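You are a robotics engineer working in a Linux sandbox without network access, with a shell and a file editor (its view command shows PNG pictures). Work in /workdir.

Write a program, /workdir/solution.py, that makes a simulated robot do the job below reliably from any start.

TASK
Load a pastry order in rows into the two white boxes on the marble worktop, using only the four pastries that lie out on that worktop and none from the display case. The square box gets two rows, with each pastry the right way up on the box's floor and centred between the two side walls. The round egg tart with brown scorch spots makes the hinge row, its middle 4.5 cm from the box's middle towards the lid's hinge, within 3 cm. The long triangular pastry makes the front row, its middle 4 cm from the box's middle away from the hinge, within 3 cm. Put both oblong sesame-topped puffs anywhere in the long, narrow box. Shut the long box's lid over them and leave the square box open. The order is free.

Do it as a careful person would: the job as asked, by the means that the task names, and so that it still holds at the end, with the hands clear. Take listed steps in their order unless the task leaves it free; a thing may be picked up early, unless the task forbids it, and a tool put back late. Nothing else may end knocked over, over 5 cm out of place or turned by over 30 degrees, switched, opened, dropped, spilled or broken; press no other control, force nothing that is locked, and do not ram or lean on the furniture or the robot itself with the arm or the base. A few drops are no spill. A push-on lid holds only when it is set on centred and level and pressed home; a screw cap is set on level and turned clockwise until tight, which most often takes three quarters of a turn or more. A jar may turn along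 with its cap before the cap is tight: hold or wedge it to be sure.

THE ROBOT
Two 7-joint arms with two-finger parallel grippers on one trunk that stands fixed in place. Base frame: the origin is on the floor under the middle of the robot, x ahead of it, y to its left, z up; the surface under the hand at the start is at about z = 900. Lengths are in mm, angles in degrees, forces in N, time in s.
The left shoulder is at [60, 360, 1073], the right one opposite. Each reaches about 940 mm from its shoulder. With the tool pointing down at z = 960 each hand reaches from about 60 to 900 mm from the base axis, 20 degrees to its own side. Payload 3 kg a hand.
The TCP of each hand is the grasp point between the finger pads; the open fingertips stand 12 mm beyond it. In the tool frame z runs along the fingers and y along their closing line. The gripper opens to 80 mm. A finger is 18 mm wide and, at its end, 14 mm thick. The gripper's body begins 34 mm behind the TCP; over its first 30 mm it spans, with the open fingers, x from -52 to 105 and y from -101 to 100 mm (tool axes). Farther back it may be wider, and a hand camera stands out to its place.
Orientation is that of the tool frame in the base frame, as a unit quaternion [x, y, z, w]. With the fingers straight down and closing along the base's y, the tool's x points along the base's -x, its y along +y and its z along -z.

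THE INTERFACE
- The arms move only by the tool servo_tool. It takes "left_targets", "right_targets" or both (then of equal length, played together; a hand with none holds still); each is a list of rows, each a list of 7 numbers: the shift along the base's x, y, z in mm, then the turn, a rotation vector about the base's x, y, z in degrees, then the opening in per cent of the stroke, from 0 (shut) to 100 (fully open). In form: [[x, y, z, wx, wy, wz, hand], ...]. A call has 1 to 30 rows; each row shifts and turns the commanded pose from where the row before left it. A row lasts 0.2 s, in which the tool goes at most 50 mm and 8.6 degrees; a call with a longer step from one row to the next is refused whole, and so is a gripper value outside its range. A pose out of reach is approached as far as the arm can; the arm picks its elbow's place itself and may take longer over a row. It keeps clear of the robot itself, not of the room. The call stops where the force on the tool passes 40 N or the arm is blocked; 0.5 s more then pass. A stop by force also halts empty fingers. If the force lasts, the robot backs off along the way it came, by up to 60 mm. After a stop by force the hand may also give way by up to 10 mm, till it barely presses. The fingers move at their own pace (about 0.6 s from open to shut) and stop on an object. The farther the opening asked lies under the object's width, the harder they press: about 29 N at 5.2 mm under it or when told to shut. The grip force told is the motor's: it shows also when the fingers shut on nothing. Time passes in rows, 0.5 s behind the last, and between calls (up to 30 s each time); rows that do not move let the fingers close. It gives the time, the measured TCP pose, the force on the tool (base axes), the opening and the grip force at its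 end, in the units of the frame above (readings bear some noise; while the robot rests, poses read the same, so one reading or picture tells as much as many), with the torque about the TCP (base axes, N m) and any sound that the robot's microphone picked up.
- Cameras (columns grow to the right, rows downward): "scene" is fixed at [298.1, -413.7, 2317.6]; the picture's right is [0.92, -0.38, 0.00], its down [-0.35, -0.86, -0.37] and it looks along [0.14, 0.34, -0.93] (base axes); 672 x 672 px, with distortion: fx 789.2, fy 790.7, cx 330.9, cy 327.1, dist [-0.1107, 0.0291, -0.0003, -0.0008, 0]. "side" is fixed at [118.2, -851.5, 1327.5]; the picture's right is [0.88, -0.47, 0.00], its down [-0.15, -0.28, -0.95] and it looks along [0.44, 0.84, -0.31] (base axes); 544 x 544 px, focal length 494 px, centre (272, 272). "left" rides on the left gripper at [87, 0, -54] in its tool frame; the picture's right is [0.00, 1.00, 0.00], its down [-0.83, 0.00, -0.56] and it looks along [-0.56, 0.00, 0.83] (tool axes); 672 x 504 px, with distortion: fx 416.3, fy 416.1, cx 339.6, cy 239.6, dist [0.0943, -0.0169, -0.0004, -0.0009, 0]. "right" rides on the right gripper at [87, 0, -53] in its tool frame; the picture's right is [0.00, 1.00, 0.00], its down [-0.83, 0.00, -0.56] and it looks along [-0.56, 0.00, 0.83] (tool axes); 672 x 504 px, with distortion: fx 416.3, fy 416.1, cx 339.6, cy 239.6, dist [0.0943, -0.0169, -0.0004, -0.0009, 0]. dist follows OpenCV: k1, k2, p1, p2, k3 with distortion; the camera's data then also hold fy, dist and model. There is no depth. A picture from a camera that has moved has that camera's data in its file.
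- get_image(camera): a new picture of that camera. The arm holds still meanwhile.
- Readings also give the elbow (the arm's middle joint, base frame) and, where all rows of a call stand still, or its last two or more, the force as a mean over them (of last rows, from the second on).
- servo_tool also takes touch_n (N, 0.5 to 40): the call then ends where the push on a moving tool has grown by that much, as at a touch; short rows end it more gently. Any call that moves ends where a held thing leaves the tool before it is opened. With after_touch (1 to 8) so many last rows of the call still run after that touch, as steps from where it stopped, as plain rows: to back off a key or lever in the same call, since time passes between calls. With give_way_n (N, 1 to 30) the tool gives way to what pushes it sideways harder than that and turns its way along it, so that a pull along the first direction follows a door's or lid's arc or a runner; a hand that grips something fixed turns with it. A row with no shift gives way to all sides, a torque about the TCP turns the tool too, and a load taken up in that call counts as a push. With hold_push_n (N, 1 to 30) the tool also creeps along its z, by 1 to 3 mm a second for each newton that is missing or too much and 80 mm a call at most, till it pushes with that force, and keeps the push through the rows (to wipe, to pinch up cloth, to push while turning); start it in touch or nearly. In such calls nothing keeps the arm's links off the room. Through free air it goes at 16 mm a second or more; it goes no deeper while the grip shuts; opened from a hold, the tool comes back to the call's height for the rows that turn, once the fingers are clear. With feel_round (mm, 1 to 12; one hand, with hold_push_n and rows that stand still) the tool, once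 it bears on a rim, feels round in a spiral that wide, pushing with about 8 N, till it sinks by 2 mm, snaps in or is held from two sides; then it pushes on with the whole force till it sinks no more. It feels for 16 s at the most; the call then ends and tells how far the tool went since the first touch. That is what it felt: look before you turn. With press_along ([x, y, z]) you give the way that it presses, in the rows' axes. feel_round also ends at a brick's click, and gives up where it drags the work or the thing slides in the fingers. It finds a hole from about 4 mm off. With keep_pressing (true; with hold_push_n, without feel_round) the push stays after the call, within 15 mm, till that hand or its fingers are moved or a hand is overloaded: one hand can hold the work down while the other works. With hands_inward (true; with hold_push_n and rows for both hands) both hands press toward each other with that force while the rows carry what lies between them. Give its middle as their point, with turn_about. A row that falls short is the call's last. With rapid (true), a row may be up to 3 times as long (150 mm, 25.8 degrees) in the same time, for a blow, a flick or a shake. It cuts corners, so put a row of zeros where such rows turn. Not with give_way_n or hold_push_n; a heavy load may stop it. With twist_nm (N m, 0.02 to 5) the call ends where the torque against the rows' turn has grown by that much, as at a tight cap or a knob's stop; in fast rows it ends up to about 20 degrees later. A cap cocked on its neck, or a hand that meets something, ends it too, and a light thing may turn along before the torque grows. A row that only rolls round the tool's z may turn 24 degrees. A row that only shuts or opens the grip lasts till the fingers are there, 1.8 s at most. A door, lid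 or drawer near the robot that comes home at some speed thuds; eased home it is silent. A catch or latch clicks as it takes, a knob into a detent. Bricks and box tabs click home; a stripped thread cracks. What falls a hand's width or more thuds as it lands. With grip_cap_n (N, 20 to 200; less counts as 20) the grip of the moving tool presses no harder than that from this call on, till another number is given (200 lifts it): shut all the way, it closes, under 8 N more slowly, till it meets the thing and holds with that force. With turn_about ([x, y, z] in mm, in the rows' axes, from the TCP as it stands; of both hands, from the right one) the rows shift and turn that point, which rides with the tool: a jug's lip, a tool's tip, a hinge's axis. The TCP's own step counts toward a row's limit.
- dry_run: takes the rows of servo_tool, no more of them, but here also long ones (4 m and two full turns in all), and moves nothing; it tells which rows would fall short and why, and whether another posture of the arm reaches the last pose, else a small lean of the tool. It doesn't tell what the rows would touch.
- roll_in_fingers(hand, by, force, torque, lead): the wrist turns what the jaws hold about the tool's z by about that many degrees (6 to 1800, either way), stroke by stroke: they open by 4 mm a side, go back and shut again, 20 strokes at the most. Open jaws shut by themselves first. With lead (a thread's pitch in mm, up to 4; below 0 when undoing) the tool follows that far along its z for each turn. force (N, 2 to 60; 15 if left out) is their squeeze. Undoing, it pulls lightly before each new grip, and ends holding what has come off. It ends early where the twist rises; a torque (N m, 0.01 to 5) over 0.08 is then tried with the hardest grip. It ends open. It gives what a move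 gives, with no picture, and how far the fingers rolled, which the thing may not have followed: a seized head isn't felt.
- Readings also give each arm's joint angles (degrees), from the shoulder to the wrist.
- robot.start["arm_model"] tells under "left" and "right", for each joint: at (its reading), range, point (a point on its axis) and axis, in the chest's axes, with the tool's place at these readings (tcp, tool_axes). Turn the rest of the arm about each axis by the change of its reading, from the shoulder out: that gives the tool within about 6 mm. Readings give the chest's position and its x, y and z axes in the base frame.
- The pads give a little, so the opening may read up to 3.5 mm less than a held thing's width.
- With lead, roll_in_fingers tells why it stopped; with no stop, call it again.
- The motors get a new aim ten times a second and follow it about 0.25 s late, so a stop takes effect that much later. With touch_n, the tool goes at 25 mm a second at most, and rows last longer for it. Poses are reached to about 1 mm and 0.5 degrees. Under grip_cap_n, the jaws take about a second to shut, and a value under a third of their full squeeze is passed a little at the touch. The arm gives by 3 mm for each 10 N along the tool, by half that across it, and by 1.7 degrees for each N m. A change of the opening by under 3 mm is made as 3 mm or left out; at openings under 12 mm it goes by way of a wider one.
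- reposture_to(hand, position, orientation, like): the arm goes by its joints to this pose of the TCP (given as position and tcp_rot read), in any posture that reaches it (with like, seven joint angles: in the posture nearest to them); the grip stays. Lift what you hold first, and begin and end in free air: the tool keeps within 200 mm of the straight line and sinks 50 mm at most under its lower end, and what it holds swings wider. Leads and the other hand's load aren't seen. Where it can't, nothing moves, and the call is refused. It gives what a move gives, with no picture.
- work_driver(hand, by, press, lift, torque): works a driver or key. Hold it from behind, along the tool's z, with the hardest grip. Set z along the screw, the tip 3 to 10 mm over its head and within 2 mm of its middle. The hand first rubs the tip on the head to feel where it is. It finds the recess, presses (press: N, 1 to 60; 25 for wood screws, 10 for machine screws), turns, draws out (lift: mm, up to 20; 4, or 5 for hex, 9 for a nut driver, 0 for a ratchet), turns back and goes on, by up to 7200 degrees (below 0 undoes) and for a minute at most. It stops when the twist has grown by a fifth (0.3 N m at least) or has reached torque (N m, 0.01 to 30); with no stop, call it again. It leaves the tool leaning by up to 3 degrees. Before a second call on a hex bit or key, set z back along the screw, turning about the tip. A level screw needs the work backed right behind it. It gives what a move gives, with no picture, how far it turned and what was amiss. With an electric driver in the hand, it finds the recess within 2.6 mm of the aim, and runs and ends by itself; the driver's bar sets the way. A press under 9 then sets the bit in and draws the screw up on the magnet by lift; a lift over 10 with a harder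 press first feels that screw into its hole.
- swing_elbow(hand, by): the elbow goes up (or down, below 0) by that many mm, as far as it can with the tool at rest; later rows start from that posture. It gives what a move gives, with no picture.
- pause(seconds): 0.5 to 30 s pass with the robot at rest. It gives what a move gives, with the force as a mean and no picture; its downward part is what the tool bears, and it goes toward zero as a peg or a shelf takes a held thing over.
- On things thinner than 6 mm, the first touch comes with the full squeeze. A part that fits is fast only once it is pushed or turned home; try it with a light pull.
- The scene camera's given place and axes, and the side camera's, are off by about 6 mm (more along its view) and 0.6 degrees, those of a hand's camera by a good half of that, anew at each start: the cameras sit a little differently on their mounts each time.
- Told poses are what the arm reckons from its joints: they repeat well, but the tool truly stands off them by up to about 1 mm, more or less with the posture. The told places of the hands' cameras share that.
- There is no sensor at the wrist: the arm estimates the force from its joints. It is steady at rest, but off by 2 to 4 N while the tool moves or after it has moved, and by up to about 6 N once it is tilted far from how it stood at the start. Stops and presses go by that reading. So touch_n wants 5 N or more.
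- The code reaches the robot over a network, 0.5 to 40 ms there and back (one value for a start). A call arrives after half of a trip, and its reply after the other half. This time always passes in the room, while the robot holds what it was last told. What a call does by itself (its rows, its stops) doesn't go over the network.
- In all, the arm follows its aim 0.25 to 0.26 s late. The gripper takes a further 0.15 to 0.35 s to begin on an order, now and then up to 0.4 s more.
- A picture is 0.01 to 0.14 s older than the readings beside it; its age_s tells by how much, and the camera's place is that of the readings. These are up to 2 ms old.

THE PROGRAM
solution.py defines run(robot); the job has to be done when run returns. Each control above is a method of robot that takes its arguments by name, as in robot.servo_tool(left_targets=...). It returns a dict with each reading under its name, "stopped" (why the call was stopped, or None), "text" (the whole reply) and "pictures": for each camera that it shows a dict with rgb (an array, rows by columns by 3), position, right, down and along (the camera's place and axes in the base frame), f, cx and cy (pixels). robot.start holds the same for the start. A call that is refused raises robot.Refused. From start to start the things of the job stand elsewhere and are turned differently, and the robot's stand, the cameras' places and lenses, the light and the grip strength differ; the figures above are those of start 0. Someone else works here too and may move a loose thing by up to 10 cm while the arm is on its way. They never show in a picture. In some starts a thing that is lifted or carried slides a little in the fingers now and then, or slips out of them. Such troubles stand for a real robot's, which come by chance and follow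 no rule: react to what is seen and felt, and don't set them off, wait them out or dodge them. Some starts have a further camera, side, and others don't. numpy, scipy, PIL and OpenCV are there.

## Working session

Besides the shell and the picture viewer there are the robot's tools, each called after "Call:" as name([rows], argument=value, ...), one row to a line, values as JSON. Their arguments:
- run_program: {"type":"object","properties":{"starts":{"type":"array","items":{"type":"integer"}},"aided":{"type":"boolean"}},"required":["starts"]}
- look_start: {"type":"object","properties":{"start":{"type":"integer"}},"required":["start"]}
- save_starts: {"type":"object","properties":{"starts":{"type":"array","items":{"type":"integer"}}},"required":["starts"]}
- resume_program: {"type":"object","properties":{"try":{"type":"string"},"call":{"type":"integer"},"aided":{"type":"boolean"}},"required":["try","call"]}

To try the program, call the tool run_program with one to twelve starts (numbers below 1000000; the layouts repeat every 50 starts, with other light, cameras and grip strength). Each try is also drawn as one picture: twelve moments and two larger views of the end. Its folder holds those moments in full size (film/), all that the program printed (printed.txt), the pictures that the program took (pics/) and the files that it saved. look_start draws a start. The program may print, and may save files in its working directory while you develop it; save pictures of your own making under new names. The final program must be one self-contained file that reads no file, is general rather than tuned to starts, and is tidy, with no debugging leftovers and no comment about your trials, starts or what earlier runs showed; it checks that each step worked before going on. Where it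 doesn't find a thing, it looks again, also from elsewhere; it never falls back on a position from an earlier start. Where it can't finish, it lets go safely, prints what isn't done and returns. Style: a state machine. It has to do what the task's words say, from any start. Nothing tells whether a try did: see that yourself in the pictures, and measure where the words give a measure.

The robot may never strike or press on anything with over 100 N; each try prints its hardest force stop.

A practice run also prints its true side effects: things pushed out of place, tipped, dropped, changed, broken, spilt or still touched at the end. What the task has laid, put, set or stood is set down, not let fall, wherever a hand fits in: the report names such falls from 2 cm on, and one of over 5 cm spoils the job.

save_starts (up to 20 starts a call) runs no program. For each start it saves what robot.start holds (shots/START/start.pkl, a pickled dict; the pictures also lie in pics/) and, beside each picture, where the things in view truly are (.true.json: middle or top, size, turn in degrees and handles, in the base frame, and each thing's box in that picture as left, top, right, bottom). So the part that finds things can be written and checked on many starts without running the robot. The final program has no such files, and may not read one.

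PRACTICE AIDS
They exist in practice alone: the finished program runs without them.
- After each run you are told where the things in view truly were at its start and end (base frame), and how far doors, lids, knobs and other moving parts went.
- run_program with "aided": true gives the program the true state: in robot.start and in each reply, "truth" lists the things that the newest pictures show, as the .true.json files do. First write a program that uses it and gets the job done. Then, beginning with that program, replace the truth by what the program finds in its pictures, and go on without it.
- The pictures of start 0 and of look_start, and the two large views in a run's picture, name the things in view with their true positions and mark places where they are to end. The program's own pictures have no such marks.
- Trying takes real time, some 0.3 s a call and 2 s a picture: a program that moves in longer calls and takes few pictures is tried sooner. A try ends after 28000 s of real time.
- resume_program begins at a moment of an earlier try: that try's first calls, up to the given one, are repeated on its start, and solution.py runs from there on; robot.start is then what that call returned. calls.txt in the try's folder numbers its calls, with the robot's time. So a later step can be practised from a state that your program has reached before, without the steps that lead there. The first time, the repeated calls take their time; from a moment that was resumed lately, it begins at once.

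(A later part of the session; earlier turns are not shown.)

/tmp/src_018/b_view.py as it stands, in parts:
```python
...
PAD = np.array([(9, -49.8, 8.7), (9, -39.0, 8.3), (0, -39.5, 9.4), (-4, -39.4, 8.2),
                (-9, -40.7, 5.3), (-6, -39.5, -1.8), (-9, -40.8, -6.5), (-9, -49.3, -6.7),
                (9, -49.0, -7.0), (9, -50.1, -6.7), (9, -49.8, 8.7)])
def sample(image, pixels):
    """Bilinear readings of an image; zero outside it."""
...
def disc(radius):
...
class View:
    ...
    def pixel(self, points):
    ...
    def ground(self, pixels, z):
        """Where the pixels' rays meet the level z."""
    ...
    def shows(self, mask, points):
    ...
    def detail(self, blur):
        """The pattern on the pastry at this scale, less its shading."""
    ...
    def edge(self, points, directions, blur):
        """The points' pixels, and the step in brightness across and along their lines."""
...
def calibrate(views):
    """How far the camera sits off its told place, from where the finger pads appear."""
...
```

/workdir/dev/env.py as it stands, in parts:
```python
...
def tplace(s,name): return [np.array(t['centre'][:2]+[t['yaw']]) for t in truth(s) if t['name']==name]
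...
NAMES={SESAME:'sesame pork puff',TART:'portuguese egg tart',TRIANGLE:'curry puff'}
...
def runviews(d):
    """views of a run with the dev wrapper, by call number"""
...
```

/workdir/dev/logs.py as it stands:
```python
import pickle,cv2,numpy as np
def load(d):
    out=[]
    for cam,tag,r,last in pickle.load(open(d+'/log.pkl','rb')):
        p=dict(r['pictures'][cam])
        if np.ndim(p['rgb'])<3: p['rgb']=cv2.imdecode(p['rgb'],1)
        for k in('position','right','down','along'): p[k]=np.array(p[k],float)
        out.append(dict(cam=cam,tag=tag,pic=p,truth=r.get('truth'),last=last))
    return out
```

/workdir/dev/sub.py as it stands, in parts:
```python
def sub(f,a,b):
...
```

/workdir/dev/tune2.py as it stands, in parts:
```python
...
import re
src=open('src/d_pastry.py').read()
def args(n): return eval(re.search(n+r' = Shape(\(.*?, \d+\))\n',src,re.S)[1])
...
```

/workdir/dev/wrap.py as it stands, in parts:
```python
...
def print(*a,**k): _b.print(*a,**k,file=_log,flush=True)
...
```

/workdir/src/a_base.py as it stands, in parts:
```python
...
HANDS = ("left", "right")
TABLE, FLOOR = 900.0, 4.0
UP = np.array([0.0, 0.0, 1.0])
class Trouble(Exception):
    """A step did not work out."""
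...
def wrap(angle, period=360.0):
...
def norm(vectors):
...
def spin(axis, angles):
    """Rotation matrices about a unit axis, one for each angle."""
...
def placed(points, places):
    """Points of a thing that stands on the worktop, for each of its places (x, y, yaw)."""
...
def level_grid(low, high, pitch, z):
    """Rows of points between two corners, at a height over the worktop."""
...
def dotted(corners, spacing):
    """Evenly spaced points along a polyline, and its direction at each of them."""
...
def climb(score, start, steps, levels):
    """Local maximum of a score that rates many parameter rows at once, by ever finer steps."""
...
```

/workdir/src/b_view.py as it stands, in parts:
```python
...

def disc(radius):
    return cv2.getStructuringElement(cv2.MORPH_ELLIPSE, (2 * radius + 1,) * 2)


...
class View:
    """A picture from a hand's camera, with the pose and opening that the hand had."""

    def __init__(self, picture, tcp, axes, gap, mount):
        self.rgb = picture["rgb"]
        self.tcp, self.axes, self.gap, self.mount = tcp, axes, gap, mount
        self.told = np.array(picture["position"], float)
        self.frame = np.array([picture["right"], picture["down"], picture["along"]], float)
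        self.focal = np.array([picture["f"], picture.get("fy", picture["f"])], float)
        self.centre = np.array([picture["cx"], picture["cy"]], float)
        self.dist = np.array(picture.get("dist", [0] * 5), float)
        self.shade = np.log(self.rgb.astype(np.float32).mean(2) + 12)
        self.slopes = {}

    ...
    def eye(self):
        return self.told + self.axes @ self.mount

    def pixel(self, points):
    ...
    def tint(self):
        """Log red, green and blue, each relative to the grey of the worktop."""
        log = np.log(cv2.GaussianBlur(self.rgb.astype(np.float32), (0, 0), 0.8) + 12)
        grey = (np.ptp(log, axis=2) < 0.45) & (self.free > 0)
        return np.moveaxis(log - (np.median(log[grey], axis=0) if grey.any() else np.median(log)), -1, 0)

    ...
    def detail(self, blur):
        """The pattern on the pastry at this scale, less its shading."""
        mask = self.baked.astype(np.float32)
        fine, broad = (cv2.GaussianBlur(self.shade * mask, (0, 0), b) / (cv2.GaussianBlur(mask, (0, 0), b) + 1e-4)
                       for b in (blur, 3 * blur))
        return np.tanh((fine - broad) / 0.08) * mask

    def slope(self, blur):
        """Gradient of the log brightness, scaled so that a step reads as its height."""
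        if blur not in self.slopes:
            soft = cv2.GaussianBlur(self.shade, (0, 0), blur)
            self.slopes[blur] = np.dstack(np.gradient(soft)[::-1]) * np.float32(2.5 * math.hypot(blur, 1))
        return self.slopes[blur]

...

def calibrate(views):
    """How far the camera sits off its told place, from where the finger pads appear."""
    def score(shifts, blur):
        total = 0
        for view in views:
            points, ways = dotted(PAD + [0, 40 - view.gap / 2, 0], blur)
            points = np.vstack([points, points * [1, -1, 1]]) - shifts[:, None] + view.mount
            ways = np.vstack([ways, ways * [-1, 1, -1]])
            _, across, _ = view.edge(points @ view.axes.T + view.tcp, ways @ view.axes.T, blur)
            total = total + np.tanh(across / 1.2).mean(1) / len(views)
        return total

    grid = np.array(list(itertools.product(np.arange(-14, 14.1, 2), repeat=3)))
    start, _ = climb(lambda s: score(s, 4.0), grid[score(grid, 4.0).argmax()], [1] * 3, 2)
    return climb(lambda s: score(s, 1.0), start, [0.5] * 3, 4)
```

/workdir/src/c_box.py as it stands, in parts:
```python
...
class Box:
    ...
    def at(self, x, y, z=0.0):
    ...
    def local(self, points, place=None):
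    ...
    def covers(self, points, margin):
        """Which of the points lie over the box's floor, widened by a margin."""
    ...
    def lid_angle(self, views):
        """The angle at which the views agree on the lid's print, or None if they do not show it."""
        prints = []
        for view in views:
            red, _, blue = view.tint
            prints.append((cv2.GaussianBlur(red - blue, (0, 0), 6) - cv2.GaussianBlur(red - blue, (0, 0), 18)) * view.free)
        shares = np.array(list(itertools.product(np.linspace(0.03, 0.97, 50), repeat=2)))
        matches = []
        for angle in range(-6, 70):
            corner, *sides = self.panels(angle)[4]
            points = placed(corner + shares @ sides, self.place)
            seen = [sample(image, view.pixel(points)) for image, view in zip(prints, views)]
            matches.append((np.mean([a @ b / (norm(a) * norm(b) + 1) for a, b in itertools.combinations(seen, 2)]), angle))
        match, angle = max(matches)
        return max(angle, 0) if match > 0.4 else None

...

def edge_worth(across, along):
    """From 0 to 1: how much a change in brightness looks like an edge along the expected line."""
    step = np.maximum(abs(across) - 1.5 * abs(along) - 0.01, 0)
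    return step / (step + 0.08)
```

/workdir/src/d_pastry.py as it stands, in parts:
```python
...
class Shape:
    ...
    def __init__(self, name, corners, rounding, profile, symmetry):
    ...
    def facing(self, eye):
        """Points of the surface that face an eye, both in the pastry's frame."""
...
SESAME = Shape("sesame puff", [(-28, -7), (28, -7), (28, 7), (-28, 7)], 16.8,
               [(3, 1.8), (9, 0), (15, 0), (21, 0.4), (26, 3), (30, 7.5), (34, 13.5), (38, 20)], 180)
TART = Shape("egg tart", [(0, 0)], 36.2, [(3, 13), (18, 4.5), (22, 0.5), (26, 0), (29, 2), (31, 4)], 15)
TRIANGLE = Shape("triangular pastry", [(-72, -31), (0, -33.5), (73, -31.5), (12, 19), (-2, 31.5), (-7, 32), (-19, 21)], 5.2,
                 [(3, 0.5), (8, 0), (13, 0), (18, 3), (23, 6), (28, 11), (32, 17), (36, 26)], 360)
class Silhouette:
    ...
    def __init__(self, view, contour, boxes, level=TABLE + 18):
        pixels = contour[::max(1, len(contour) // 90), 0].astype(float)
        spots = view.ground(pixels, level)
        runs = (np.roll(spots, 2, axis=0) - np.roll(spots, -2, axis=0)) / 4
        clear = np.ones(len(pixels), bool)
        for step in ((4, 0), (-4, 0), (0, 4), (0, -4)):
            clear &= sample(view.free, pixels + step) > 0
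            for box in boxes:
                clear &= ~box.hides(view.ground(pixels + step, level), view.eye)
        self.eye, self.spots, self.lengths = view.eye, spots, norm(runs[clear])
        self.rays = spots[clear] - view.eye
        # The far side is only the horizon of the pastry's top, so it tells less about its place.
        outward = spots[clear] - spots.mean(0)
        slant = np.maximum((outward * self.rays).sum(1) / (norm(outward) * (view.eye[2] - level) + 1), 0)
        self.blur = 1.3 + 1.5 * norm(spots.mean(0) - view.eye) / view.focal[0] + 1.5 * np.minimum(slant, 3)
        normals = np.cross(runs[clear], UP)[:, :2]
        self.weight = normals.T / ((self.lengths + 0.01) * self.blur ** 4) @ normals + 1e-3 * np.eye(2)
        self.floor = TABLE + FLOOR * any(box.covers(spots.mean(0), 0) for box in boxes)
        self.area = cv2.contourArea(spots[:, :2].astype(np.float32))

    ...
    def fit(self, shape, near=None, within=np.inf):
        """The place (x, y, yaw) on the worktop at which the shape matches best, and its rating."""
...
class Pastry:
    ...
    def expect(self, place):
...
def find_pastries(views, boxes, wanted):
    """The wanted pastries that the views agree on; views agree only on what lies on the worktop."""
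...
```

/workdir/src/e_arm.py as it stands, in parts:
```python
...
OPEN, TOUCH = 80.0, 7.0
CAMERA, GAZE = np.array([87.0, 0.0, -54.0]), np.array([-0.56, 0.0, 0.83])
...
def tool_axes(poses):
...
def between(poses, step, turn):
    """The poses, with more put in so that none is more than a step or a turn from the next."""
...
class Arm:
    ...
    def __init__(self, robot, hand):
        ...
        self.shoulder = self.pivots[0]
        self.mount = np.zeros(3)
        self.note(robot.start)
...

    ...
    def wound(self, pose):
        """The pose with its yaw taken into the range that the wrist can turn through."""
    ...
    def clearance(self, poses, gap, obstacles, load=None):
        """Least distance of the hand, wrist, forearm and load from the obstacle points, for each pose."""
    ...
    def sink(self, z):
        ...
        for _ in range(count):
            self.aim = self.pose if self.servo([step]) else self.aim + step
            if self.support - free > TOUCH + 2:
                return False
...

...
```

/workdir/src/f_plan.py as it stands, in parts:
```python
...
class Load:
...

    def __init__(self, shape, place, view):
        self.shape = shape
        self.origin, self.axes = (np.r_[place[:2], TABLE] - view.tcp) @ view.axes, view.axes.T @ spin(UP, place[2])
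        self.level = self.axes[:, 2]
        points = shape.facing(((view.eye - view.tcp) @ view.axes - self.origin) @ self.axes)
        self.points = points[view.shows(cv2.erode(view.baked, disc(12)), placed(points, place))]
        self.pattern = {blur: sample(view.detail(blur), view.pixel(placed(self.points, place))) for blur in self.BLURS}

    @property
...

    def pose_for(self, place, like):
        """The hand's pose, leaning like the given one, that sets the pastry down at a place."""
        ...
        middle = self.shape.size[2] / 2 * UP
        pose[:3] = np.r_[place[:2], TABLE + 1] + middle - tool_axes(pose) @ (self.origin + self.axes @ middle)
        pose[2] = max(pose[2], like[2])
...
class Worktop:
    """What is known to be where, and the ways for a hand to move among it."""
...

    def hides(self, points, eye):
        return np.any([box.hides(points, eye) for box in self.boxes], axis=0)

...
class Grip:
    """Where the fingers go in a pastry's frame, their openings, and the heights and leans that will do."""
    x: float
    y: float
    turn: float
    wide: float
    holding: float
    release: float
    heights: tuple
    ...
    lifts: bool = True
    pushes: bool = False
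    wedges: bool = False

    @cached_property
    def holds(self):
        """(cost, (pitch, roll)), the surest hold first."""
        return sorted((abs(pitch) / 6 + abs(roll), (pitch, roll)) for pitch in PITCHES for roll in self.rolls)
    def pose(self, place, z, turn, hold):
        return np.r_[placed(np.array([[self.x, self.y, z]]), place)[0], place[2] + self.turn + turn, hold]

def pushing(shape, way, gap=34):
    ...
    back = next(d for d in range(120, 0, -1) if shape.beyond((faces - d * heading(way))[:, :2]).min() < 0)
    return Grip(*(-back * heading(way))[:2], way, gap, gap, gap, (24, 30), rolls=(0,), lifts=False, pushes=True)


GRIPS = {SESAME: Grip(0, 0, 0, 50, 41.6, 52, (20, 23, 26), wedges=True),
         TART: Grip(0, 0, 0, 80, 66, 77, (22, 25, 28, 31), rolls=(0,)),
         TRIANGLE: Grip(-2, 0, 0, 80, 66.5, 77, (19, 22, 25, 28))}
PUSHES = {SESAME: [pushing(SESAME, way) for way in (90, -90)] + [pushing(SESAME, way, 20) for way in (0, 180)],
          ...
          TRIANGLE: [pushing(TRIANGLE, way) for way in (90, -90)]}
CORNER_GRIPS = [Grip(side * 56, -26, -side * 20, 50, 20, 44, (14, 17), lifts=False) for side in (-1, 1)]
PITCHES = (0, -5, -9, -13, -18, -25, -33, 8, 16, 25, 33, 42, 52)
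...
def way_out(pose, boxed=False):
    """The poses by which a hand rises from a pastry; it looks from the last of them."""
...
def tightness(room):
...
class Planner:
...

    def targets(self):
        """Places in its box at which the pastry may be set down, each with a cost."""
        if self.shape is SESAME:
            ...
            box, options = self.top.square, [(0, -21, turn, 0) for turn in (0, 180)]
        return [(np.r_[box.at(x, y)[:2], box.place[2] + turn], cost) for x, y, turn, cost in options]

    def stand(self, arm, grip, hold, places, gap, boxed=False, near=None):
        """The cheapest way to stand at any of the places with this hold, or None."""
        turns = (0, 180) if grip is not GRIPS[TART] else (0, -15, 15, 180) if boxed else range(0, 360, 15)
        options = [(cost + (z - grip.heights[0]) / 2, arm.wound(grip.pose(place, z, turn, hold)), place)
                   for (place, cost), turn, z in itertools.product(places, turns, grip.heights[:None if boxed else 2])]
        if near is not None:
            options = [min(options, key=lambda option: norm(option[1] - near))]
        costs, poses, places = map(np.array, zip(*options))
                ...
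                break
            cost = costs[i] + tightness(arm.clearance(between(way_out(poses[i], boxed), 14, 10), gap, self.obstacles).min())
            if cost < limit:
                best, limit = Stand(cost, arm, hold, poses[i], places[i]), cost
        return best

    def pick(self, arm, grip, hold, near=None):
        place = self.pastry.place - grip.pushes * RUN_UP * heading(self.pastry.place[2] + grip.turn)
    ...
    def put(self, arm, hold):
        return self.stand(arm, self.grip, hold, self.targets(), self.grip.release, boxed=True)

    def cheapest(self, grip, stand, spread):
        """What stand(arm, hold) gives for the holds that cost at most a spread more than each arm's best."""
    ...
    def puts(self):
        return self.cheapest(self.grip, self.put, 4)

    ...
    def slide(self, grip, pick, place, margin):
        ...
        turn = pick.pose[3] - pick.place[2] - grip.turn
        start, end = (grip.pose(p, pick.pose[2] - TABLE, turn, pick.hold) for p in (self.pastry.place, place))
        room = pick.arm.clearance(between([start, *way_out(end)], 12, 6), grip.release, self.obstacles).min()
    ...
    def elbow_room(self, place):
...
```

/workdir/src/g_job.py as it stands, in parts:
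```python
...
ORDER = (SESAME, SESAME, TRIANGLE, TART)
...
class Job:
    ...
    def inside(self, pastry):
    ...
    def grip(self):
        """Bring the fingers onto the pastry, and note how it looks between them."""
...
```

```bash
cd /workdir && cat dev/g4.py; cat dev/env.py; cat dev/plans.py; cat dev/rep.py; cat dev/sub.py; cat dev/see.py; cat dev/lg
```

```text
QUICK=True
def _run(robot):
    job=Job(robot);job.survey();top=job.top
    global print
    loud=print;print=lambda *a,**k:None
    def T(arm,p):
        arm.look();return _true(p.shape,p.place)
    try:
      for p in top.pastries[2:]:
        arm=job.arms[0];g=GRIPS[p.shape];first=True;hold=(0,0)
        for mode,gap,z,x in MODES[p.shape]:
            if first:
                pose=Planner(top,job.arms,p).pick(arm,g,hold).pose;turn=pose[3]-p.place[2]
                job.travel(arm,way_out(pose)[2])
            for _ in range(1+first):
                t=T(arm,p);p.place=np.r_[t[:2],p.place[2]+wrap(t[2]-p.place[2],360)*(p.shape is not TART)]
                pose=shifted(g.pose(p.place,z,turn,hold),heading(p.place[2]+turn*(p.shape is TART))*(x-g.x))
                if mode=='w': arm.asked=gap
                arm.follow(at_height(pose,953),60)
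            first=False
            if t[4]>20: loud('tipped');break
            o=[]
            if mode=='w':
                arm.follow(at_height(pose,945 if p.shape is TART else 938),20);arm.wait(0.5);arm.asked+=1.0;o=[arm.gap];f0=arm.support;n=round((arm.aim[2]-pose[2])/2.5);F=[]
                for _ in range(n):
                    arm.servo([[0,0,(pose[2]-arm.aim[2])/n,0,0,0]]);F.append(f'{arm.support-f0:.0f}/{arm.squeeze:.0f}')
                    if arm.support-f0>12: break
                o+=F;arm.aim=arm.pose
            else:
                arm.follow(pose,60);arm.jaws(gap,2.0)
            o.append(f'| {arm.gap} {arm.pinch():.1f}');t0=t;t=T(arm,p);o.append(f'dx {(t-t0)[:2]@heading(p.place[2])[:2]:.0f} z{t[3]-900:.0f} tilt {t[4]:.0f} |')
            arm.follow(shifted(arm.aim,16*UP),50)
            d=np.r_[heading(pose[3])*20,0,0,0];arm.servo([d,-d,-d,d]);arm.aim=arm.pose;o.append(f'{arm.pinch():.1f}')
            t=T(arm,p)
            loud(p.shape.name[:3],mode,gap,z,x,':',*o,f"dz {t[3]-916-p.shape.size[2]/2:.0f} tilt {t[4]:.0f}")
            arm.follow(at_height(pose,pose[2]+2),40);arm.jaws(80,0.5);arm.follow(at_height(pose,953),100)
        arm.go(way_out(pose)[2],90)
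    finally: print=loud
MODES={TART:[('w',67,21,0),('w',66,21,0),('w',65,21,0),('w',64,21,0),('w',65,19,0),('w',65,24,0),('w',65,21,3),('c',66,21,0),('c',66,19,0),('w',66,21,0)],
TRIANGLE:[('w',66,16,x) for x in(-12,-8,-4,0,4)]+[('w',64,16,-3),('w',68,16,-3),('w',66,14,-3),('w',66,19,-3),('c',66,16,-3),('c',66,14,-3),('w',66,16,-3)]}
import sys,glob,time;sys.path.insert(0,'/workdir/dev')
for f in sorted(glob.glob('/workdir/src/*.py')): exec(compile(open(f).read(),f,'exec'))
from logs import load;from layouts import start,truth;from mont import mont
np.set_printoptions(precision=2,suppress=True,linewidth=170)
cv2.setNumThreads(1)
def mkview(l,mount):
    h=l['cam'];la=l['last']
    v=View(l['pic'],np.array(la[h+'_position']),Rotation.from_quat(la[h+'_tcp_rot']).as_matrix(),la[h+'_finger_gap'],mount);v.tag=l['tag'];v.hand=h;v.truth=l['truth'];return v
def views(d,cal=True):
    M={h:np.zeros(3) for h in HANDS}
    V=[mkview(l,M[l['cam']]) for l in load(d) if l['cam'] in HANDS]
    for h in HANDS:
        W=[v for v in V if v.hand==h and v.gap>78][:3]
        if W and cal: M[h][:]=calibrate(W)[0]
    return V
def tplace(s,name): return [np.array(t['centre'][:2]+[t['yaw']]) for t in truth(s) if t['name']==name]
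DIRS={int(d.split('start')[1]):d for d in sorted(glob.glob('/workdir/data/01[23]*'))}
def show(v,gamma=0.8): return np.ascontiguousarray((255*(v.rgb[:,:,::-1]/255)**gamma).astype(np.uint8))
NAMES={SESAME:'sesame pork puff',TART:'portuguese egg tart',TRIANGLE:'curry puff'}
class Fake:
    def __init__(s,n): s.start=start(n)
def world(s):
    w=Worktop();w.square.place=tplace(s,'four-tart box')[0];w.long.place=tplace(s,'long puff box')[0]
    w.pastries=[Pastry(k,p) for k,n in NAMES.items() for p in tplace(s,n)]
    a=wrap(tplace(s,'curry puff')[0][2]+90,180);w.find_wall=lambda v:(a,(w.feet@heading(a)).min()+520);w.chart([])
    for p in tplace(s,'tongs'): w.clutter=np.vstack([w.clutter,placed(np.array([(x,y,z) for x in range(-135,136,10) for y in(-22,0,22) for z in(15,30)],float),p)])
    r=Fake(s);return w,[Arm(r,h) for h in HANDS]
import pickle
def runviews(d):
    """views of a run with the dev wrapper, by call number"""
    d=d if '/' in d else '/workdir/runs/'+d
    L=pickle.load(open(d+'/views.pkl','rb'));F=sorted((f for f in glob.glob(d+'/pics/*.png') if '/000_' not in f),key=lambda f:int(f.split('/')[-1].split('_')[0]))
    out={}
    if len(F)!=len(L): print('pics',len(F),'views',len(L))
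    for l,f in zip(L,F):
        out[l['n']]=Lazy(l,f)
    return out
class Lazy:
    def __init__(s,l,f): s.l=l;s.f=f;s.tag=l['tag'];s.truth=l['truth'];s.tcp=l['tcp'];s.n=l['n']
    def __call__(s):
        l=s.l;v=View(dict(l['pic'],rgb=np.ascontiguousarray(cv2.imread(s.f)[:,:,::-1])),l['tcp'],l['axes'],l['gap'],l['mount']);v.truth=l['truth'];v.tag=l['tag'];v.hand=l['hand'];v.n=l['n'];return v
def overlay(v):
    im=show(v);cv2.drawContours(im,outlines(v.baked),-1,(0,255,0),1);cv2.drawContours(im,cv2.findContours(v.free,cv2.RETR_LIST,1)[0],-1,(255,0,0),1);return im
exec(open('dev/env.py').read())
def desc(w,t):
    ob=w.obstacles(t.pastry);r=[t.pick.arm.clearance(q.pose[None],g,ob)[0] for q,g in((t.pick,t.grip.wide),(t.put,t.grip.release))]
    k='' if t.boxed else ' LIFT' if t.grip.lifts else ' push' if t.grip.pushes else ' DRAG'
    if k: k+=str((t.put.place-t.pastry.place).round().astype(int).tolist())
    return f"{t.pastry.shape.name[:3]}{k} {t.pick.arm.hand[0]} {t.pick.hold} c{t.pick.cost+t.put.cost:.0f} ({r[0]:.0f},{r[1]:.0f})".replace(', ',',')
for s in map(int,sys.argv[1:]):
    w,arms=world(s);o=[];t0=time.time()
    for p in sorted(w.pastries,key=lambda p:[SESAME,TRIANGLE,TART].index(p.shape)):
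        if p.shape is TRIANGLE: w.long.lid=0
        for _ in range(2):
            P=Planner(w,arms,p);t=P.direct() or P.staging()
            if t is None: o.append(p.shape.name[:3]+f' NONE puts={len(P.puts)}');p.place=P.targets()[0][0];break
            o.append(desc(w,t));p.place=t.put.place
            if t.boxed: break
        if p.shape is TRIANGLE:
            t=Planner(w,arms,p).nudge(w.square.at(0,-43));o.append('nudge '+(str(t.pick.hold) if t else 'NONE'));p.place=np.r_[w.square.at(0,-43)[:2],p.place[2]]
    print(s,' | '.join(o),round(time.time()-t0),flush=True)
"""short report of runs: python dev/rep.py 020"""
import sys,glob,re
for d in sorted(glob.glob(f'/workdir/runs/{sys.argv[1]}*'),key=lambda d:int(d.split('start')[1])):
    L=open(d+'/out.txt').read().split('\n');o=[]
    for l in L:
        w=l.split()
        if not w: continue
        if w[0] in('SURVEY','PUT_BACK','RECOVER','SHUT','CHECK'): o.append(w[0]+'@'+w[2])
        elif w[0]=='move': m=re.search(r'move (...).*? (boxed|LIFT|PUSH|DRAG) (.)\w+ (\(.*?\)) cost (\S+) (\S+)',l);o.append(f"{m[1]}{'' if m[2]=='boxed' else m[2]}:{m[3]}{m[4].replace(' ','')}c{float(m[5])+float(m[6]):.0f}")
        elif w[0] in('sight','track','in_place','sink') and w[2]=='False': o.append('!'+w[0]+w[1])
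        elif w[0]=='lid': o.append('lid'+w[2]+w[3])
        elif w[0]=='STOP' and 'left the' not in l and 'held' not in l: o.append('stop')
        elif w[0]=='SOUND': o.append('thud')
        elif w[0].endswith(':') or w[0] in('Not','Traceback'): o.append('<'+l[:110]+'>')
        elif w[0]=='END': o.append(f't{float(w[4]):.0f} cpu{float(w[6]):.0f}')
    print(d.split('/')[-1],' '.join(o))
def sub(f,a,b):
    f='/workdir/'+f
    s=open(f).read();assert s.count(a)==1,(f,s.count(a),a);open(f,'w').write(s.replace(a,b,1))
exec(open('/workdir/dev/env.py').read())
ims=[];lab=[]
for a in sys.argv[1:]:
    if 'start' in a: V=runviews(a);continue
    ims.append(overlay(V[int(a)]()));lab.append(a)
mont(ims,'/tmp/m.png',3 if len(ims)!=4 and len(ims)<7 else 4,0.7 if len(ims)<7 and len(ims)!=4 else 0.55,lab)
#!/bin/sh
# dev/lg RUN from to : log lines between call numbers
python3 - "$@" <<'P'
import sys,re
d,a,b=sys.argv[1],int(sys.argv[2]),int(sys.argv[3]);n=0
for l in open(f'/workdir/runs/{d}/out.txt'):
    m=re.search(r'(?:call |[#>~])(\d+)',l)
    if m: n=int(m[1])
    if a<=n<=b and not(len(sys.argv)>4 and l.startswith('    ')): print(re.sub(' +',' ',l.rstrip())[:170])
P
```

```bash
cd /workdir && ls runs | tail -30; head -c 2500 runs/020_start4/out.txt
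```

```text
013_start15
013_start19
013_start2
013_start24
013_start31
013_start34
013_start37
013_start39
013_start6
014_start11
014_start22
015_start11
015_start22
016_start11
016_start17
016_start20
016_start30
017_start11
017_start17
017_start20
018_start11
018_start22
019_start11
019_start22
020_start0
020_start11
020_start15
020_start4
021_start0
021_start11
SURVEY call 0 t=0
  found [('ses', [596.0, 102.0, 92.0]), ('egg', [534.0, 531.0, 5.0]), ('ses', [434.0, 6.0, 111.0]), ('tri', [476.0, 303.0, 267.0])] [array([624.2, 262.3,  86.6]), array([ 622.7, -155.2,  179.5])] 1434 [array([6.1, 1.7, 0.3]), array([-1.2, -2.6, -3.2])] cpu 16
MEASURE call 61 t=89
  box #75 square box 0.19 [621.7 254.5  86.4] lid 115 changed [-2.5 -7.8 -0.2] err [-2.3 -2.5 -0.6] z 901 tilt 0 [115.0]
  box #91 long box 0.38 [ 623.1 -162.1  177.8] lid 98 changed [ 0.3 -6.9 -1.7] err [-0.9 -3.1 -1.2] z 901 tilt 0 [98.0]
  found [('ses', [596.0, 102.0, 92.0]), ('ses', [434.0, 6.0, 111.0]), ('egg', [534.0, 531.0, 5.0]), ('tri', [476.0, 303.0, 267.0])] [array([621.7, 254.5,  86.4]), array([ 623.1, -162.1,  177.8])] 1397 [array([6.1, 1.7, 0.3]), array([-1.2, -2.6, -3.2])] cpu 10
CHOOSE call 91 t=146
  move sesame puff boxed left (-13, 0) cost 0.5 10.1 [434.2   6.2 111.1] -> [ 586.1 -160.6  267.8] cpu 7
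APPROACH call 91 t=146
    ~94 l [431, 15, 989, -69, -13, 0] n 2 top 1070 off 0.2 0.3 17s gap 79.9 sq 0.1
  sight #97 ses True 0.78 [436.8  12.1 111.9] err [-1.2  2.1 -0.1] z 919 tilt 0
    >98 l [433, 20, 989, -68, -13, 0] off 0.2 0.6 el 2 F [2.  0.1 1. ] gap 49.9 sq 0.0
  sight #99 ses True 0.78 [436.6  12.2 111.8] err [-1.4  2.2 -0.2] z 919 tilt 0
    >100 l [437, 12, 950, -68, -13, 0] off 0.4 0.4 el 1 F [1.3 1.1 2.1] gap 49.9 sq 0.1
  sight #101 ses True 0.87 [436.9  12.  111.8] err [-1.1  2.  -0.2] z 919 tilt 0
    >102 l [437, 12, 950, -68, -13, 0] off 0.4 0.5 el 1 F [0.9 1.2 2. ] gap 49.9 sq 0.1
GRIP call 102 t=170
    >103 l [437, 12, 934, -68, -13, 0] off 0.4 0.5 el 1 F [1.7 1.6 2.5] gap 49.9 sq 0.1
    >106 l [437, 12, 944, -68, -13, 0] off 0.4 0.5 el 1 F [1.4 1.2 0.8] gap 45.1 sq 0.0
    sink #118 True 921.2 42.7 1.6
CARRY call 119 t=184
    >120 l [437, 12, 936, -68, -13, 0] off 0.7 0.5 el 1 F [ 2.6  1.5 -0.1] gap 42.5 sq 1.3
  track #121 True 0.96 z 934 tilt 0 err [-1.   2.7  1.8] z 934 tilt 0
    >122 l [434, 20, 989, -68, -13, 0] off 0.7 0.5 el 2 F [ 2.8 -0.9 -0.3] gap 42.5 sq 1.0
  track #123 True 0.96 z 988 tilt 1 err [-1.4  3.2  1.8] z 988 tilt 0
    ~126 l [586, -161, 996, -92, -13, 0] n 2 top 996 off 0.5 0.4 5s gap 42.5 sq 2.0
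SET_DOWN call 126 t=192
  track #127 True 0.92 z 995 tilt 1 err [-0.2  2.1  2.1] z 994 tilt 0
    >128 l [587, -160, 996, -92, -13, 0] off 0.4 0.3 el 5 F [ 1.2  0.4 -0.1] gap 42.5 sq 1.4
    >129 l [587, -160, 926, -92, -13, 0] off 0.4 0.6 el 8 F [0.7 1.1 1.7] gap 42.5 sq 1.1
RELEASE call 129 t=197
    >13
```

```bash
cd /workdir && export OMP_NUM_THREADS=1 OPENBLAS_NUM_THREADS=1 && cat > dev/t_align.py <<'E'
exec(open('dev/env.py').read())
def align(views):
    spots=np.array([v.ground(v.centre,TABLE)[0] for v in views])
    grid=level_grid(spots.min(0)-350,spots.max(0)+350,5,0).reshape(-1,3)
    seen=np.array([v.shows(cv2.erode(v.free,disc(12)),grid)&(norm(grid-v.eye)<900) for v in views])
    keep=seen.sum(0)>1;grid=grid[keep];seen=seen[:,keep]
    turn=np.zeros(3)
    for blur in (4,1.5):
        ims=[np.tanh((cv2.GaussianBlur(v.shade,(0,0),blur)-cv2.GaussianBlur(v.shade,(0,0),3*blur))/0.02) for v in views]
        def score(T):
            tot=np.zeros((len(T),len(grid)));sq=0
            for v,s,im in zip(views,seen,ims):
                p=grid[s];w=np.radians(T)@v.axes.T
                q=sample(im,v.pixel(p-np.cross(w[:,None],p-v.tcp)))
                tot[:,s]+=q;sq=sq+(q*q).sum(1)
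            return (tot**2).sum(1)/sq-1
        r0=score(np.zeros((1,3)))
        turn,r=climb(score,turn,[blur/20]*3,2);print('  ',blur,turn,r0,r)
    return turn
def turned(v,t):
    w=v.axes@np.radians(t);v.free
    v.told=v.told+np.cross(w,v.eye-v.tcp);v.frame=v.frame+np.cross(w,v.frame)
for d in sys.argv[1:]:
    s=int(d.split('start')[1])%50
    V=[l() for l in runviews(d).values() if l.tag in('survey','measure') and l.n<100]
    w=Worktop();w.square.place=tplace(s,'four-tart box')[0];w.long.place=tplace(s,'long puff box')[0]
    def rep():
        M=[v for v in V if v.tag=='measure']
        for b,vs in zip(w.boxes,(M[:3],M[3:6])):
            p,r=b.fit(vs,b.place,[o for o in w.boxes if o is not b]);p2,r2=b.fit(V,b.place,[o for o in w.boxes if o is not b]);print(b.name,p-b.place,round(r,2),p2-b.place,round(r2,2))
        print([min((p.place[:2]-t[:2] for t in tplace(s,NAMES[p.shape])),key=norm).round(1).tolist() for p in find_pastries(V,w.boxes,ORDER)])
    print(d);rep()
    for h in HANDS:
        t0=time.time();W=[v for v in V if v.hand==h and v.tag=='survey'];t=align(W);print(h,len(W),t,time.time()-t0)
        for v in V:
            if v.hand==h: turned(v,t)
    rep()
E
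(python dev/t_align.py 020_start4 020_start0 > /tmp/a1.txt 2>&1 &) ; python dev/t_align.py 020_start11 020_start15 > /tmp/a2.txt 2>&1; sleep 5; cat /tmp/a1.txt /tmp/a2.txt
```

```text
020_start4
square box [-1.92  2.16 -0.36] 0.4 [ 0.24  5.36 -0.4 ] 0.33
long box [-0.72  1.68 -0.56] 0.4 [-0.8   2.4  -0.44] 0.32
[[1.4, 6.1], [-3.3, -6.0], [2.5, -4.5], [-1.9, -5.3]]
   4 [-0.5  0.1 -0.5] [1.26] 1.5856294788683627
   1.5 [-0.57  0.03 -0.43] [0.49] 1.1118584085800403
left 9 [-0.57  0.03 -0.43] 1.3493983745574951
   4 [-0.3 -0.1 -0.1] [0.93] 0.9679434647581775
   1.5 [-0.34 -0.1  -0.25] [0.5] 0.6593488499136033
right 6 [-0.34 -0.1  -0.25] 0.938452959060669
square box [-0.08 -0.8  -0.28] 0.53 [ 0.   -0.72 -0.44] 0.47
long box [-0.4  -0.48 -0.48] 0.53 [-0.16  0.48 -0.4 ] 0.44
[[-0.2, 3.7], [-2.2, 2.8], [0.3, 1.1], [-1.7, -0.3]]
020_start0
square box [ 1.92 -0.32  0.44] 0.56 [1.68 0.4  0.12] 0.51
long box [ 1.36  1.04 -0.48] 0.46 [ 1.2   0.72 -0.16] 0.47
[[-0.0, 0.6], [0.2, 0.2], [-1.3, 0.3], [-1.5, -0.4]]
   4 [-0.1  0.   0. ] [1.55] 1.560558219047476
   1.5 [-0.17 -0.11  0.07] [0.99] 1.1030834881554674
left 8 [-0.17 -0.11  0.07] 1.3048293590545654
   4 [-0.1 -0.1  0.2] [1.13] 1.1336436274059047
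   1.5 [-0.1   0.05  0.01] [0.71] 0.7291719313189919
right 7 [-0.1   0.05  0.01] 1.2136094570159912
square box [ 1.76 -0.16  0.32] 0.55 [0.72 0.16 0.12] 0.51
long box [ 1.36  1.04 -0.44] 0.47 [ 0.72  0.88 -0.16] 0.48
[[-0.4, 1.0], [0.4, 0.4], [-1.6, 0.4], [-1.8, 0.8]]
020_start11
square box [ 1.12  1.36 -0.4 ] 0.54 [ 1.68  0.72 -0.28] 0.47
long box [ 0.56  0.56 -0.12] 0.47 [ 0.64  0.4  -0.12] 0.43
[[0.5, 2.9], [-0.5, 2.9], [-0.5, 2.6], [-3.0, 2.9]]
   4 [ 0.4  0.3 -0.3] [1.31] 1.4510610334588039
   1.5 [ 0.29  0.19 -0.15] [0.83] 1.1181452759540353
left 8 [ 0.29  0.19 -0.15] 1.270205020904541
   4 [ 0.3 -0.1 -0.1] [1.] 1.0313140563523335
   1.5 [ 0.3  -0.1  -0.17] [0.62] 0.7407629099335797
right 7 [ 0.3  -0.1  -0.17] 0.7765853404998779
square box [ 1.76  1.28 -0.32] 0.51 [ 1.6   0.8  -0.16] 0.49
long box [ 1.52  0.24 -0.4 ] 0.48 [ 0.72 -0.16 -0.08] 0.45
[[-0.3, 2.8], [-1.1, 2.2], [-1.4, 1.7], [-3.1, 1.6]]
020_start15
square box [ 0.4   1.44 -0.24] 0.49 [ 0.56  1.2  -0.16] 0.42
long box [-0.24 -0.72  0.4 ] 0.59 [-0.4  -0.32  0.2 ] 0.47
[[-1.6, -0.2], [-1.8, 1.4], [-1.4, -0.2], [0.2, 1.8]]
   4 [-0.3 -0.1 -0.2] [1.22] 1.3075658793399962
   1.5 [-0.26 -0.1  -0.09] [0.72] 0.9633507948924938
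left 8 [-0.26 -0.1  -0.09] 1.2482903003692627
   4 [-0.1 -0.2  0.2] [1.23] 1.2611098513485044
   1.5 [-0.1  -0.16  0.09] [0.76] 0.8748388872181587
right 7 [-0.1  -0.16  0.09] 1.0241689682006836
square box [ 0.64  1.76 -0.24] 0.51 [ 0.56  1.44 -0.28] 0.47
long box [-0.4   0.24  0.4 ] 0.6 [-0.24 -1.36  0.24] 0.53
[[-1.2, 0.5], [-1.7, 1.7], [-1.6, 0.5], [-0.3, 0.5]]
```

```bash
cd /workdir && cp -r src /tmp/src_021 && cat > /tmp/e1.py <<'E'
import sys;sys.path.insert(0,'/workdir/dev')
from sub import sub
f='src/b_view.py'
sub(f,'''    """A picture from a hand's camera, with the pose and opening that the hand had."""
''','''    """A picture from a hand's camera, with the pose and opening that the hand had.

    The mount tells how the camera sits off its told place: a shift, then a small turn about the TCP.
    """
''')
sub(f,'''        self.told = np.array(picture["position"], float)
        self.frame = np.array(''','''        self.told_eye = np.array(picture["position"], float)
        self.told_frame = np.array(''')
sub(f,'''        return self.told + self.axes @ self.mount
''','''        shift, turn = self.mount @ self.axes.T
        return self.told_eye + shift + np.cross(turn, self.told_eye - self.tcp)

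    @property
    def frame(self):
        return self.told_frame + np.cross(self.axes @ self.mount[1], self.told_frame)
''')
s=open('/workdir/'+f).read()
i=s.index('def calibrate(views)')
s=s[:i]+'''def camera_shift(views):
    """How far the camera sits off its told place, from where the finger pads appear."""
    def score(shifts, blur):
        total = 0
        for view in views:
            points, ways = dotted(PAD + [0, 40 - view.gap / 2, 0], blur)
            points = np.vstack([points, points * [1, -1, 1]]) - shifts[:, None]
            ways = np.vstack([ways, ways * [-1, 1, -1]])
            _, across, _ = view.edge(points @ view.axes.T + view.tcp, ways @ view.axes.T, blur)
            total = total + np.tanh(across / 1.2).mean(1) / len(views)
        return total

    grid = np.array(list(itertools.product(np.arange(-14, 14.1, 2), repeat=3)))
    start, _ = climb(lambda s: score(s, 4.0), grid[score(grid, 4.0).argmax()], [1] * 3, 2)
    return climb(lambda s: score(s, 1.0), start, [0.5] * 3, 4)[0]


def camera_turn(views):
    """The camera's turn on its mount, in radians, with which the views agree on the marble's veins."""
    spots = np.array([view.ground(view.centre, TABLE)[0] for view in views])
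    grid = level_grid(spots.min(0) - 350, spots.max(0) + 350, 5, 0).reshape(-1, 3)
    masks = [view.shows(cv2.erode(view.free, disc(12)), grid) & (norm(grid - view.eye) < 900) for view in views]

    def score(turns, images):
        total, energy = np.zeros((len(turns), len(grid))), 1e-6
        for view, seen, image in zip(views, masks, images):
            veins = sample(image, view.pixel(grid[seen] - np.cross((turns @ view.axes.T)[:, None], grid[seen] - view.tcp)))
            total[:, seen] += veins
            energy = energy + (veins ** 2).sum(1)
        return (total ** 2).sum(1) / energy

    turn = np.zeros(3)
    for blur in (4.0, 1.5):
        images = [np.tanh((soften(view.shade, blur) - soften(view.shade, 3 * blur)) / 0.02) for view in views]
        turn, _ = climb(lambda turns: score(turns, images), turn, [blur / 1150] * 3, 2)
    return turn


'''
s=s.replace('''def disc(radius):''','''def soften(image, blur):
    return cv2.GaussianBlur(image, (0, 0), blur)


def disc(radius):''')
s=s.replace('cv2.GaussianBlur(self.rgb.astype(np.float32), (0, 0), 0.8)','soften(self.rgb.astype(np.float32), 0.8)')
s=s.replace('''        fine, broad = (cv2.GaussianBlur(self.shade * mask, (0, 0), b) / (cv2.GaussianBlur(mask, (0, 0), b) + 1e-4)
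                       for b in (blur, 3 * blur))
''','''        fine, broad = (soften(self.shade * mask, b) / (soften(mask, b) + 1e-4) for b in (blur, 3 * blur))
''')
s=s.replace('soft = cv2.GaussianBlur(self.shade, (0, 0), blur)','soft = soften(self.shade, blur)')
open('/workdir/'+f,'w').write(s)
sub('src/c_box.py','(cv2.GaussianBlur(red - blue, (0, 0), 6) - cv2.GaussianBlur(red - blue, (0, 0), 18))','(soften(red - blue, 6) - soften(red - blue, 18))')
sub('src/e_arm.py','self.mount = np.zeros(3)','self.mount = np.zeros((2, 3))')
sub('src/e_arm.py','if self.support - free > TOUCH + 2:','if self.support - free > 2 * TOUCH:')

# ---- plans
f='src/f_plan.py'
sub(f,'''    def __init__(self, shape, place, view):
        self.shape = shape
        self.origin, self.axes = (np.r_[place[:2], TABLE] - view.tcp) @ view.axes, view.axes.T @ spin(UP, place[2])
        self.level = self.axes[:, 2]
        points = shape.facing(((view.eye - view.tcp) @ view.axes - self.origin) @ self.axes)
        self.points = points[view.shows(cv2.erode(view.baked, disc(12)), placed(points, place))]
        self.pattern = {blur: sample(view.detail(blur), view.pixel(placed(self.points, place))) for blur in self.BLURS}
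''','''    def __init__(self, shape, foot, yaw, view):
        self.shape = shape
        self.origin, self.axes = (foot - view.tcp) @ view.axes, view.axes.T @ spin(UP, yaw)
        self.level = self.axes[:, 2]
        points = shape.facing((view.eye - foot) @ spin(UP, yaw))
        spots = foot + points @ spin(UP, -yaw)
        seen = view.shows(cv2.erode(view.baked, disc(12)), spots)
        if seen.sum() < 50:
            raise Trouble(f"the {shape.name} does not show between the fingers")
        self.points = points[seen]
        self.pattern = {blur: sample(view.detail(blur), view.pixel(spots[seen])) for blur in self.BLURS}
''')
sub(f,'''    def pose_for(self, place, like):''','''    def pose_for(self, place, floor, like):''')
sub(f,'np.r_[place[:2], TABLE + 1] + middle','np.r_[place[:2], floor + 1] + middle')
sub(f,'''    def hides(self, points, eye):
        return np.any(''','''    def move_box(self, box, place):
        """Take a box to stand at another place, and with it what lies inside."""
        for pastry in self.pastries:
            if box.covers(pastry.foot, -15):
                spot = placed(box.local(pastry.foot)[None], place)[0]
                pastry.expect(np.r_[spot[:2], pastry.place[2] + wrap(place[2] - box.place[2])])
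        box.place = place

    def others(self, box):
        return [other for other in self.boxes if other is not box]

    def hides(self, points, eye):
        return np.any(''')
sub('src/c_box.py','''def edge_worth(across, along):''','''def floor_at(place, boxes):
    """The level on which a thing at this place lies."""
    return TABLE + FLOOR * any(box.covers(np.r_[place[:2], TABLE], 0) for box in boxes)


def edge_worth(across, along):''')
sub('src/d_pastry.py','self.floor = TABLE + FLOOR * any(box.covers(spots.mean(0), 0) for box in boxes)','self.floor = floor_at(spots.mean(0), boxes)')
sub(f,'''    """Where the fingers go in a pastry's frame, their openings, and the heights and leans that will do."""
    x: float
    y: float
    turn: float
    wide: float
    holding: float
''','''    """Where the fingers go in a pastry's frame, their openings in turn, and the heights and leans that will do."""
    x: float
    y: float
    turn: float
    wide: float
    snug: float
    holding: float
''')
sub(f,'''    pushes: bool = False
    wedges: bool = False
''','''    pushes: bool = False
''')
sub(f,'way, gap, gap, gap, (24, 30)','way, gap, gap, gap, gap, (22, 27)')
sub(f,'''GRIPS = {SESAME: Grip(0, 0, 0, 50, 41.6, 52, (20, 23, 26), wedges=True),
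         TART: Grip(0, 0, 0, 80, 66, 77, (22, 25, 28, 31), rolls=(0,)),
         TRIANGLE: Grip(-2, 0, 0, 80, 66.5, 77, (19, 22, 25, 28))}''','''GRIPS = {SESAME: Grip(0, 0, 0, 53, 47, 41.6, 52, (20, 23)),
         TART: Grip(0, 0, 0, 80, 73, 64.5, 77, (21, 24), rolls=(0,)),
         TRIANGLE: Grip(-3, 0, 0, 80, 75, 65.5, 77, (15, 17))}''')
sub(f,'-side * 20, 50, 20, 44, (14, 17)','-side * 20, 50, 44, 20, 44, (14, 17)')
sub(f,'''        options = [(cost + (z - grip.heights[0]) / 2, arm.wound(grip.pose(place, z, turn, hold)), place)
                   for (place, cost), turn, z in itertools.product(places, turns, grip.heights[:None if boxed else 2])]
        if near is not None:
''','''        heights = grip.heights[0] + np.arange(0, 10, 3) if boxed else grip.heights
        options = [(cost + (z - heights[0]) / 2, arm.wound(grip.pose(place, floor_at(place, self.top.boxes) + z, turn, hold)), place)
                   for (place, cost), turn, z in itertools.product(places, turns, heights)]
        if near is not None:
''')
sub(f,'''        return np.r_[placed(np.array([[self.x, self.y, z]]), place)[0], place[2] + self.turn + turn, hold]''',
'''        return np.r_[placed(np.array([[self.x, self.y, 0]]), place)[0, :2], z, place[2] + self.turn + turn, hold]''')
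sub(f,'grip.pose(p, pick.pose[2] - TABLE, turn, pick.hold)','grip.pose(p, pick.pose[2], turn, pick.hold)')
sub(f,'''            cost = costs[i] + tightness(arm.clearance(between(way_out(poses[i], boxed), 14, 10), gap, self.obstacles).min())
            if cost < limit:
''','''            way = way_out(poses[i], boxed)
            cost = costs[i] + tightness(arm.clearance(between(way, 14, 10), gap, self.obstacles).min())
            if cost < limit and not boxed:
                cost += self.blindness(way[0 if grip.lifts else 1], places[i])
            if cost < limit:
''')
sub(f,'''    def pick(self, arm, grip, hold, near=None):''','''    def blindness(self, pose, place):
        """The cost of the boxes hiding a part of the pastry from the hand's camera."""
        hidden = self.top.hides(placed(self.shape.skin, place), pose[:3] + tool_axes(pose) @ CAMERA).mean()
        return 20 * hidden ** 2 if hidden < 0.6 else np.inf

    def pick(self, arm, grip, hold, near=None):''')
sub(f,'''    def targets(self):
        """Places in its box''','''    @cached_property
    def targets(self):
        """Free places in its box''')
sub(f,'''        return [(np.r_[box.at(x, y)[:2], box.place[2] + turn], cost) for x, y, turn, cost in options]
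''','''        places = [(np.r_[box.at(x, y)[:2], box.place[2] + turn], cost) for x, y, turn, cost in options]
        return [(place, cost) for place, cost in places if self.elbow_room(place) > 0]
''')
sub(f,'''        return self.stand(arm, self.grip, hold, self.targets(), self.grip.release, boxed=True)''','''        return self.stand(arm, self.grip, hold, self.targets, self.grip.release, boxed=True)''')
sub(f,'''        return self.cheapest(self.grip, self.put, 4)''','''        return self.cheapest(self.grip, self.put, 4) if self.targets else []''')
E
python /tmp/e1.py; grep -n "calibrate\|targets()" src/*.py dev/wrap.py dev/env.py dev/plans.py
```

```text
src/g_job.py:209:                arm.mount[:] = calibrate(views[:3])[0]
dev/wrap.py:52:        arm.mount[:]=calibrate([arm.look_from(arm.lookout(a)) for a in(15,45)])[0]
dev/env.py:14:        if W and cal: M[h][:]=calibrate(W)[0]
dev/plans.py:13:            if t is None: o.append(p.shape.name[:3]+f' NONE puts={len(P.puts)}');p.place=P.targets()[0][0];break
```

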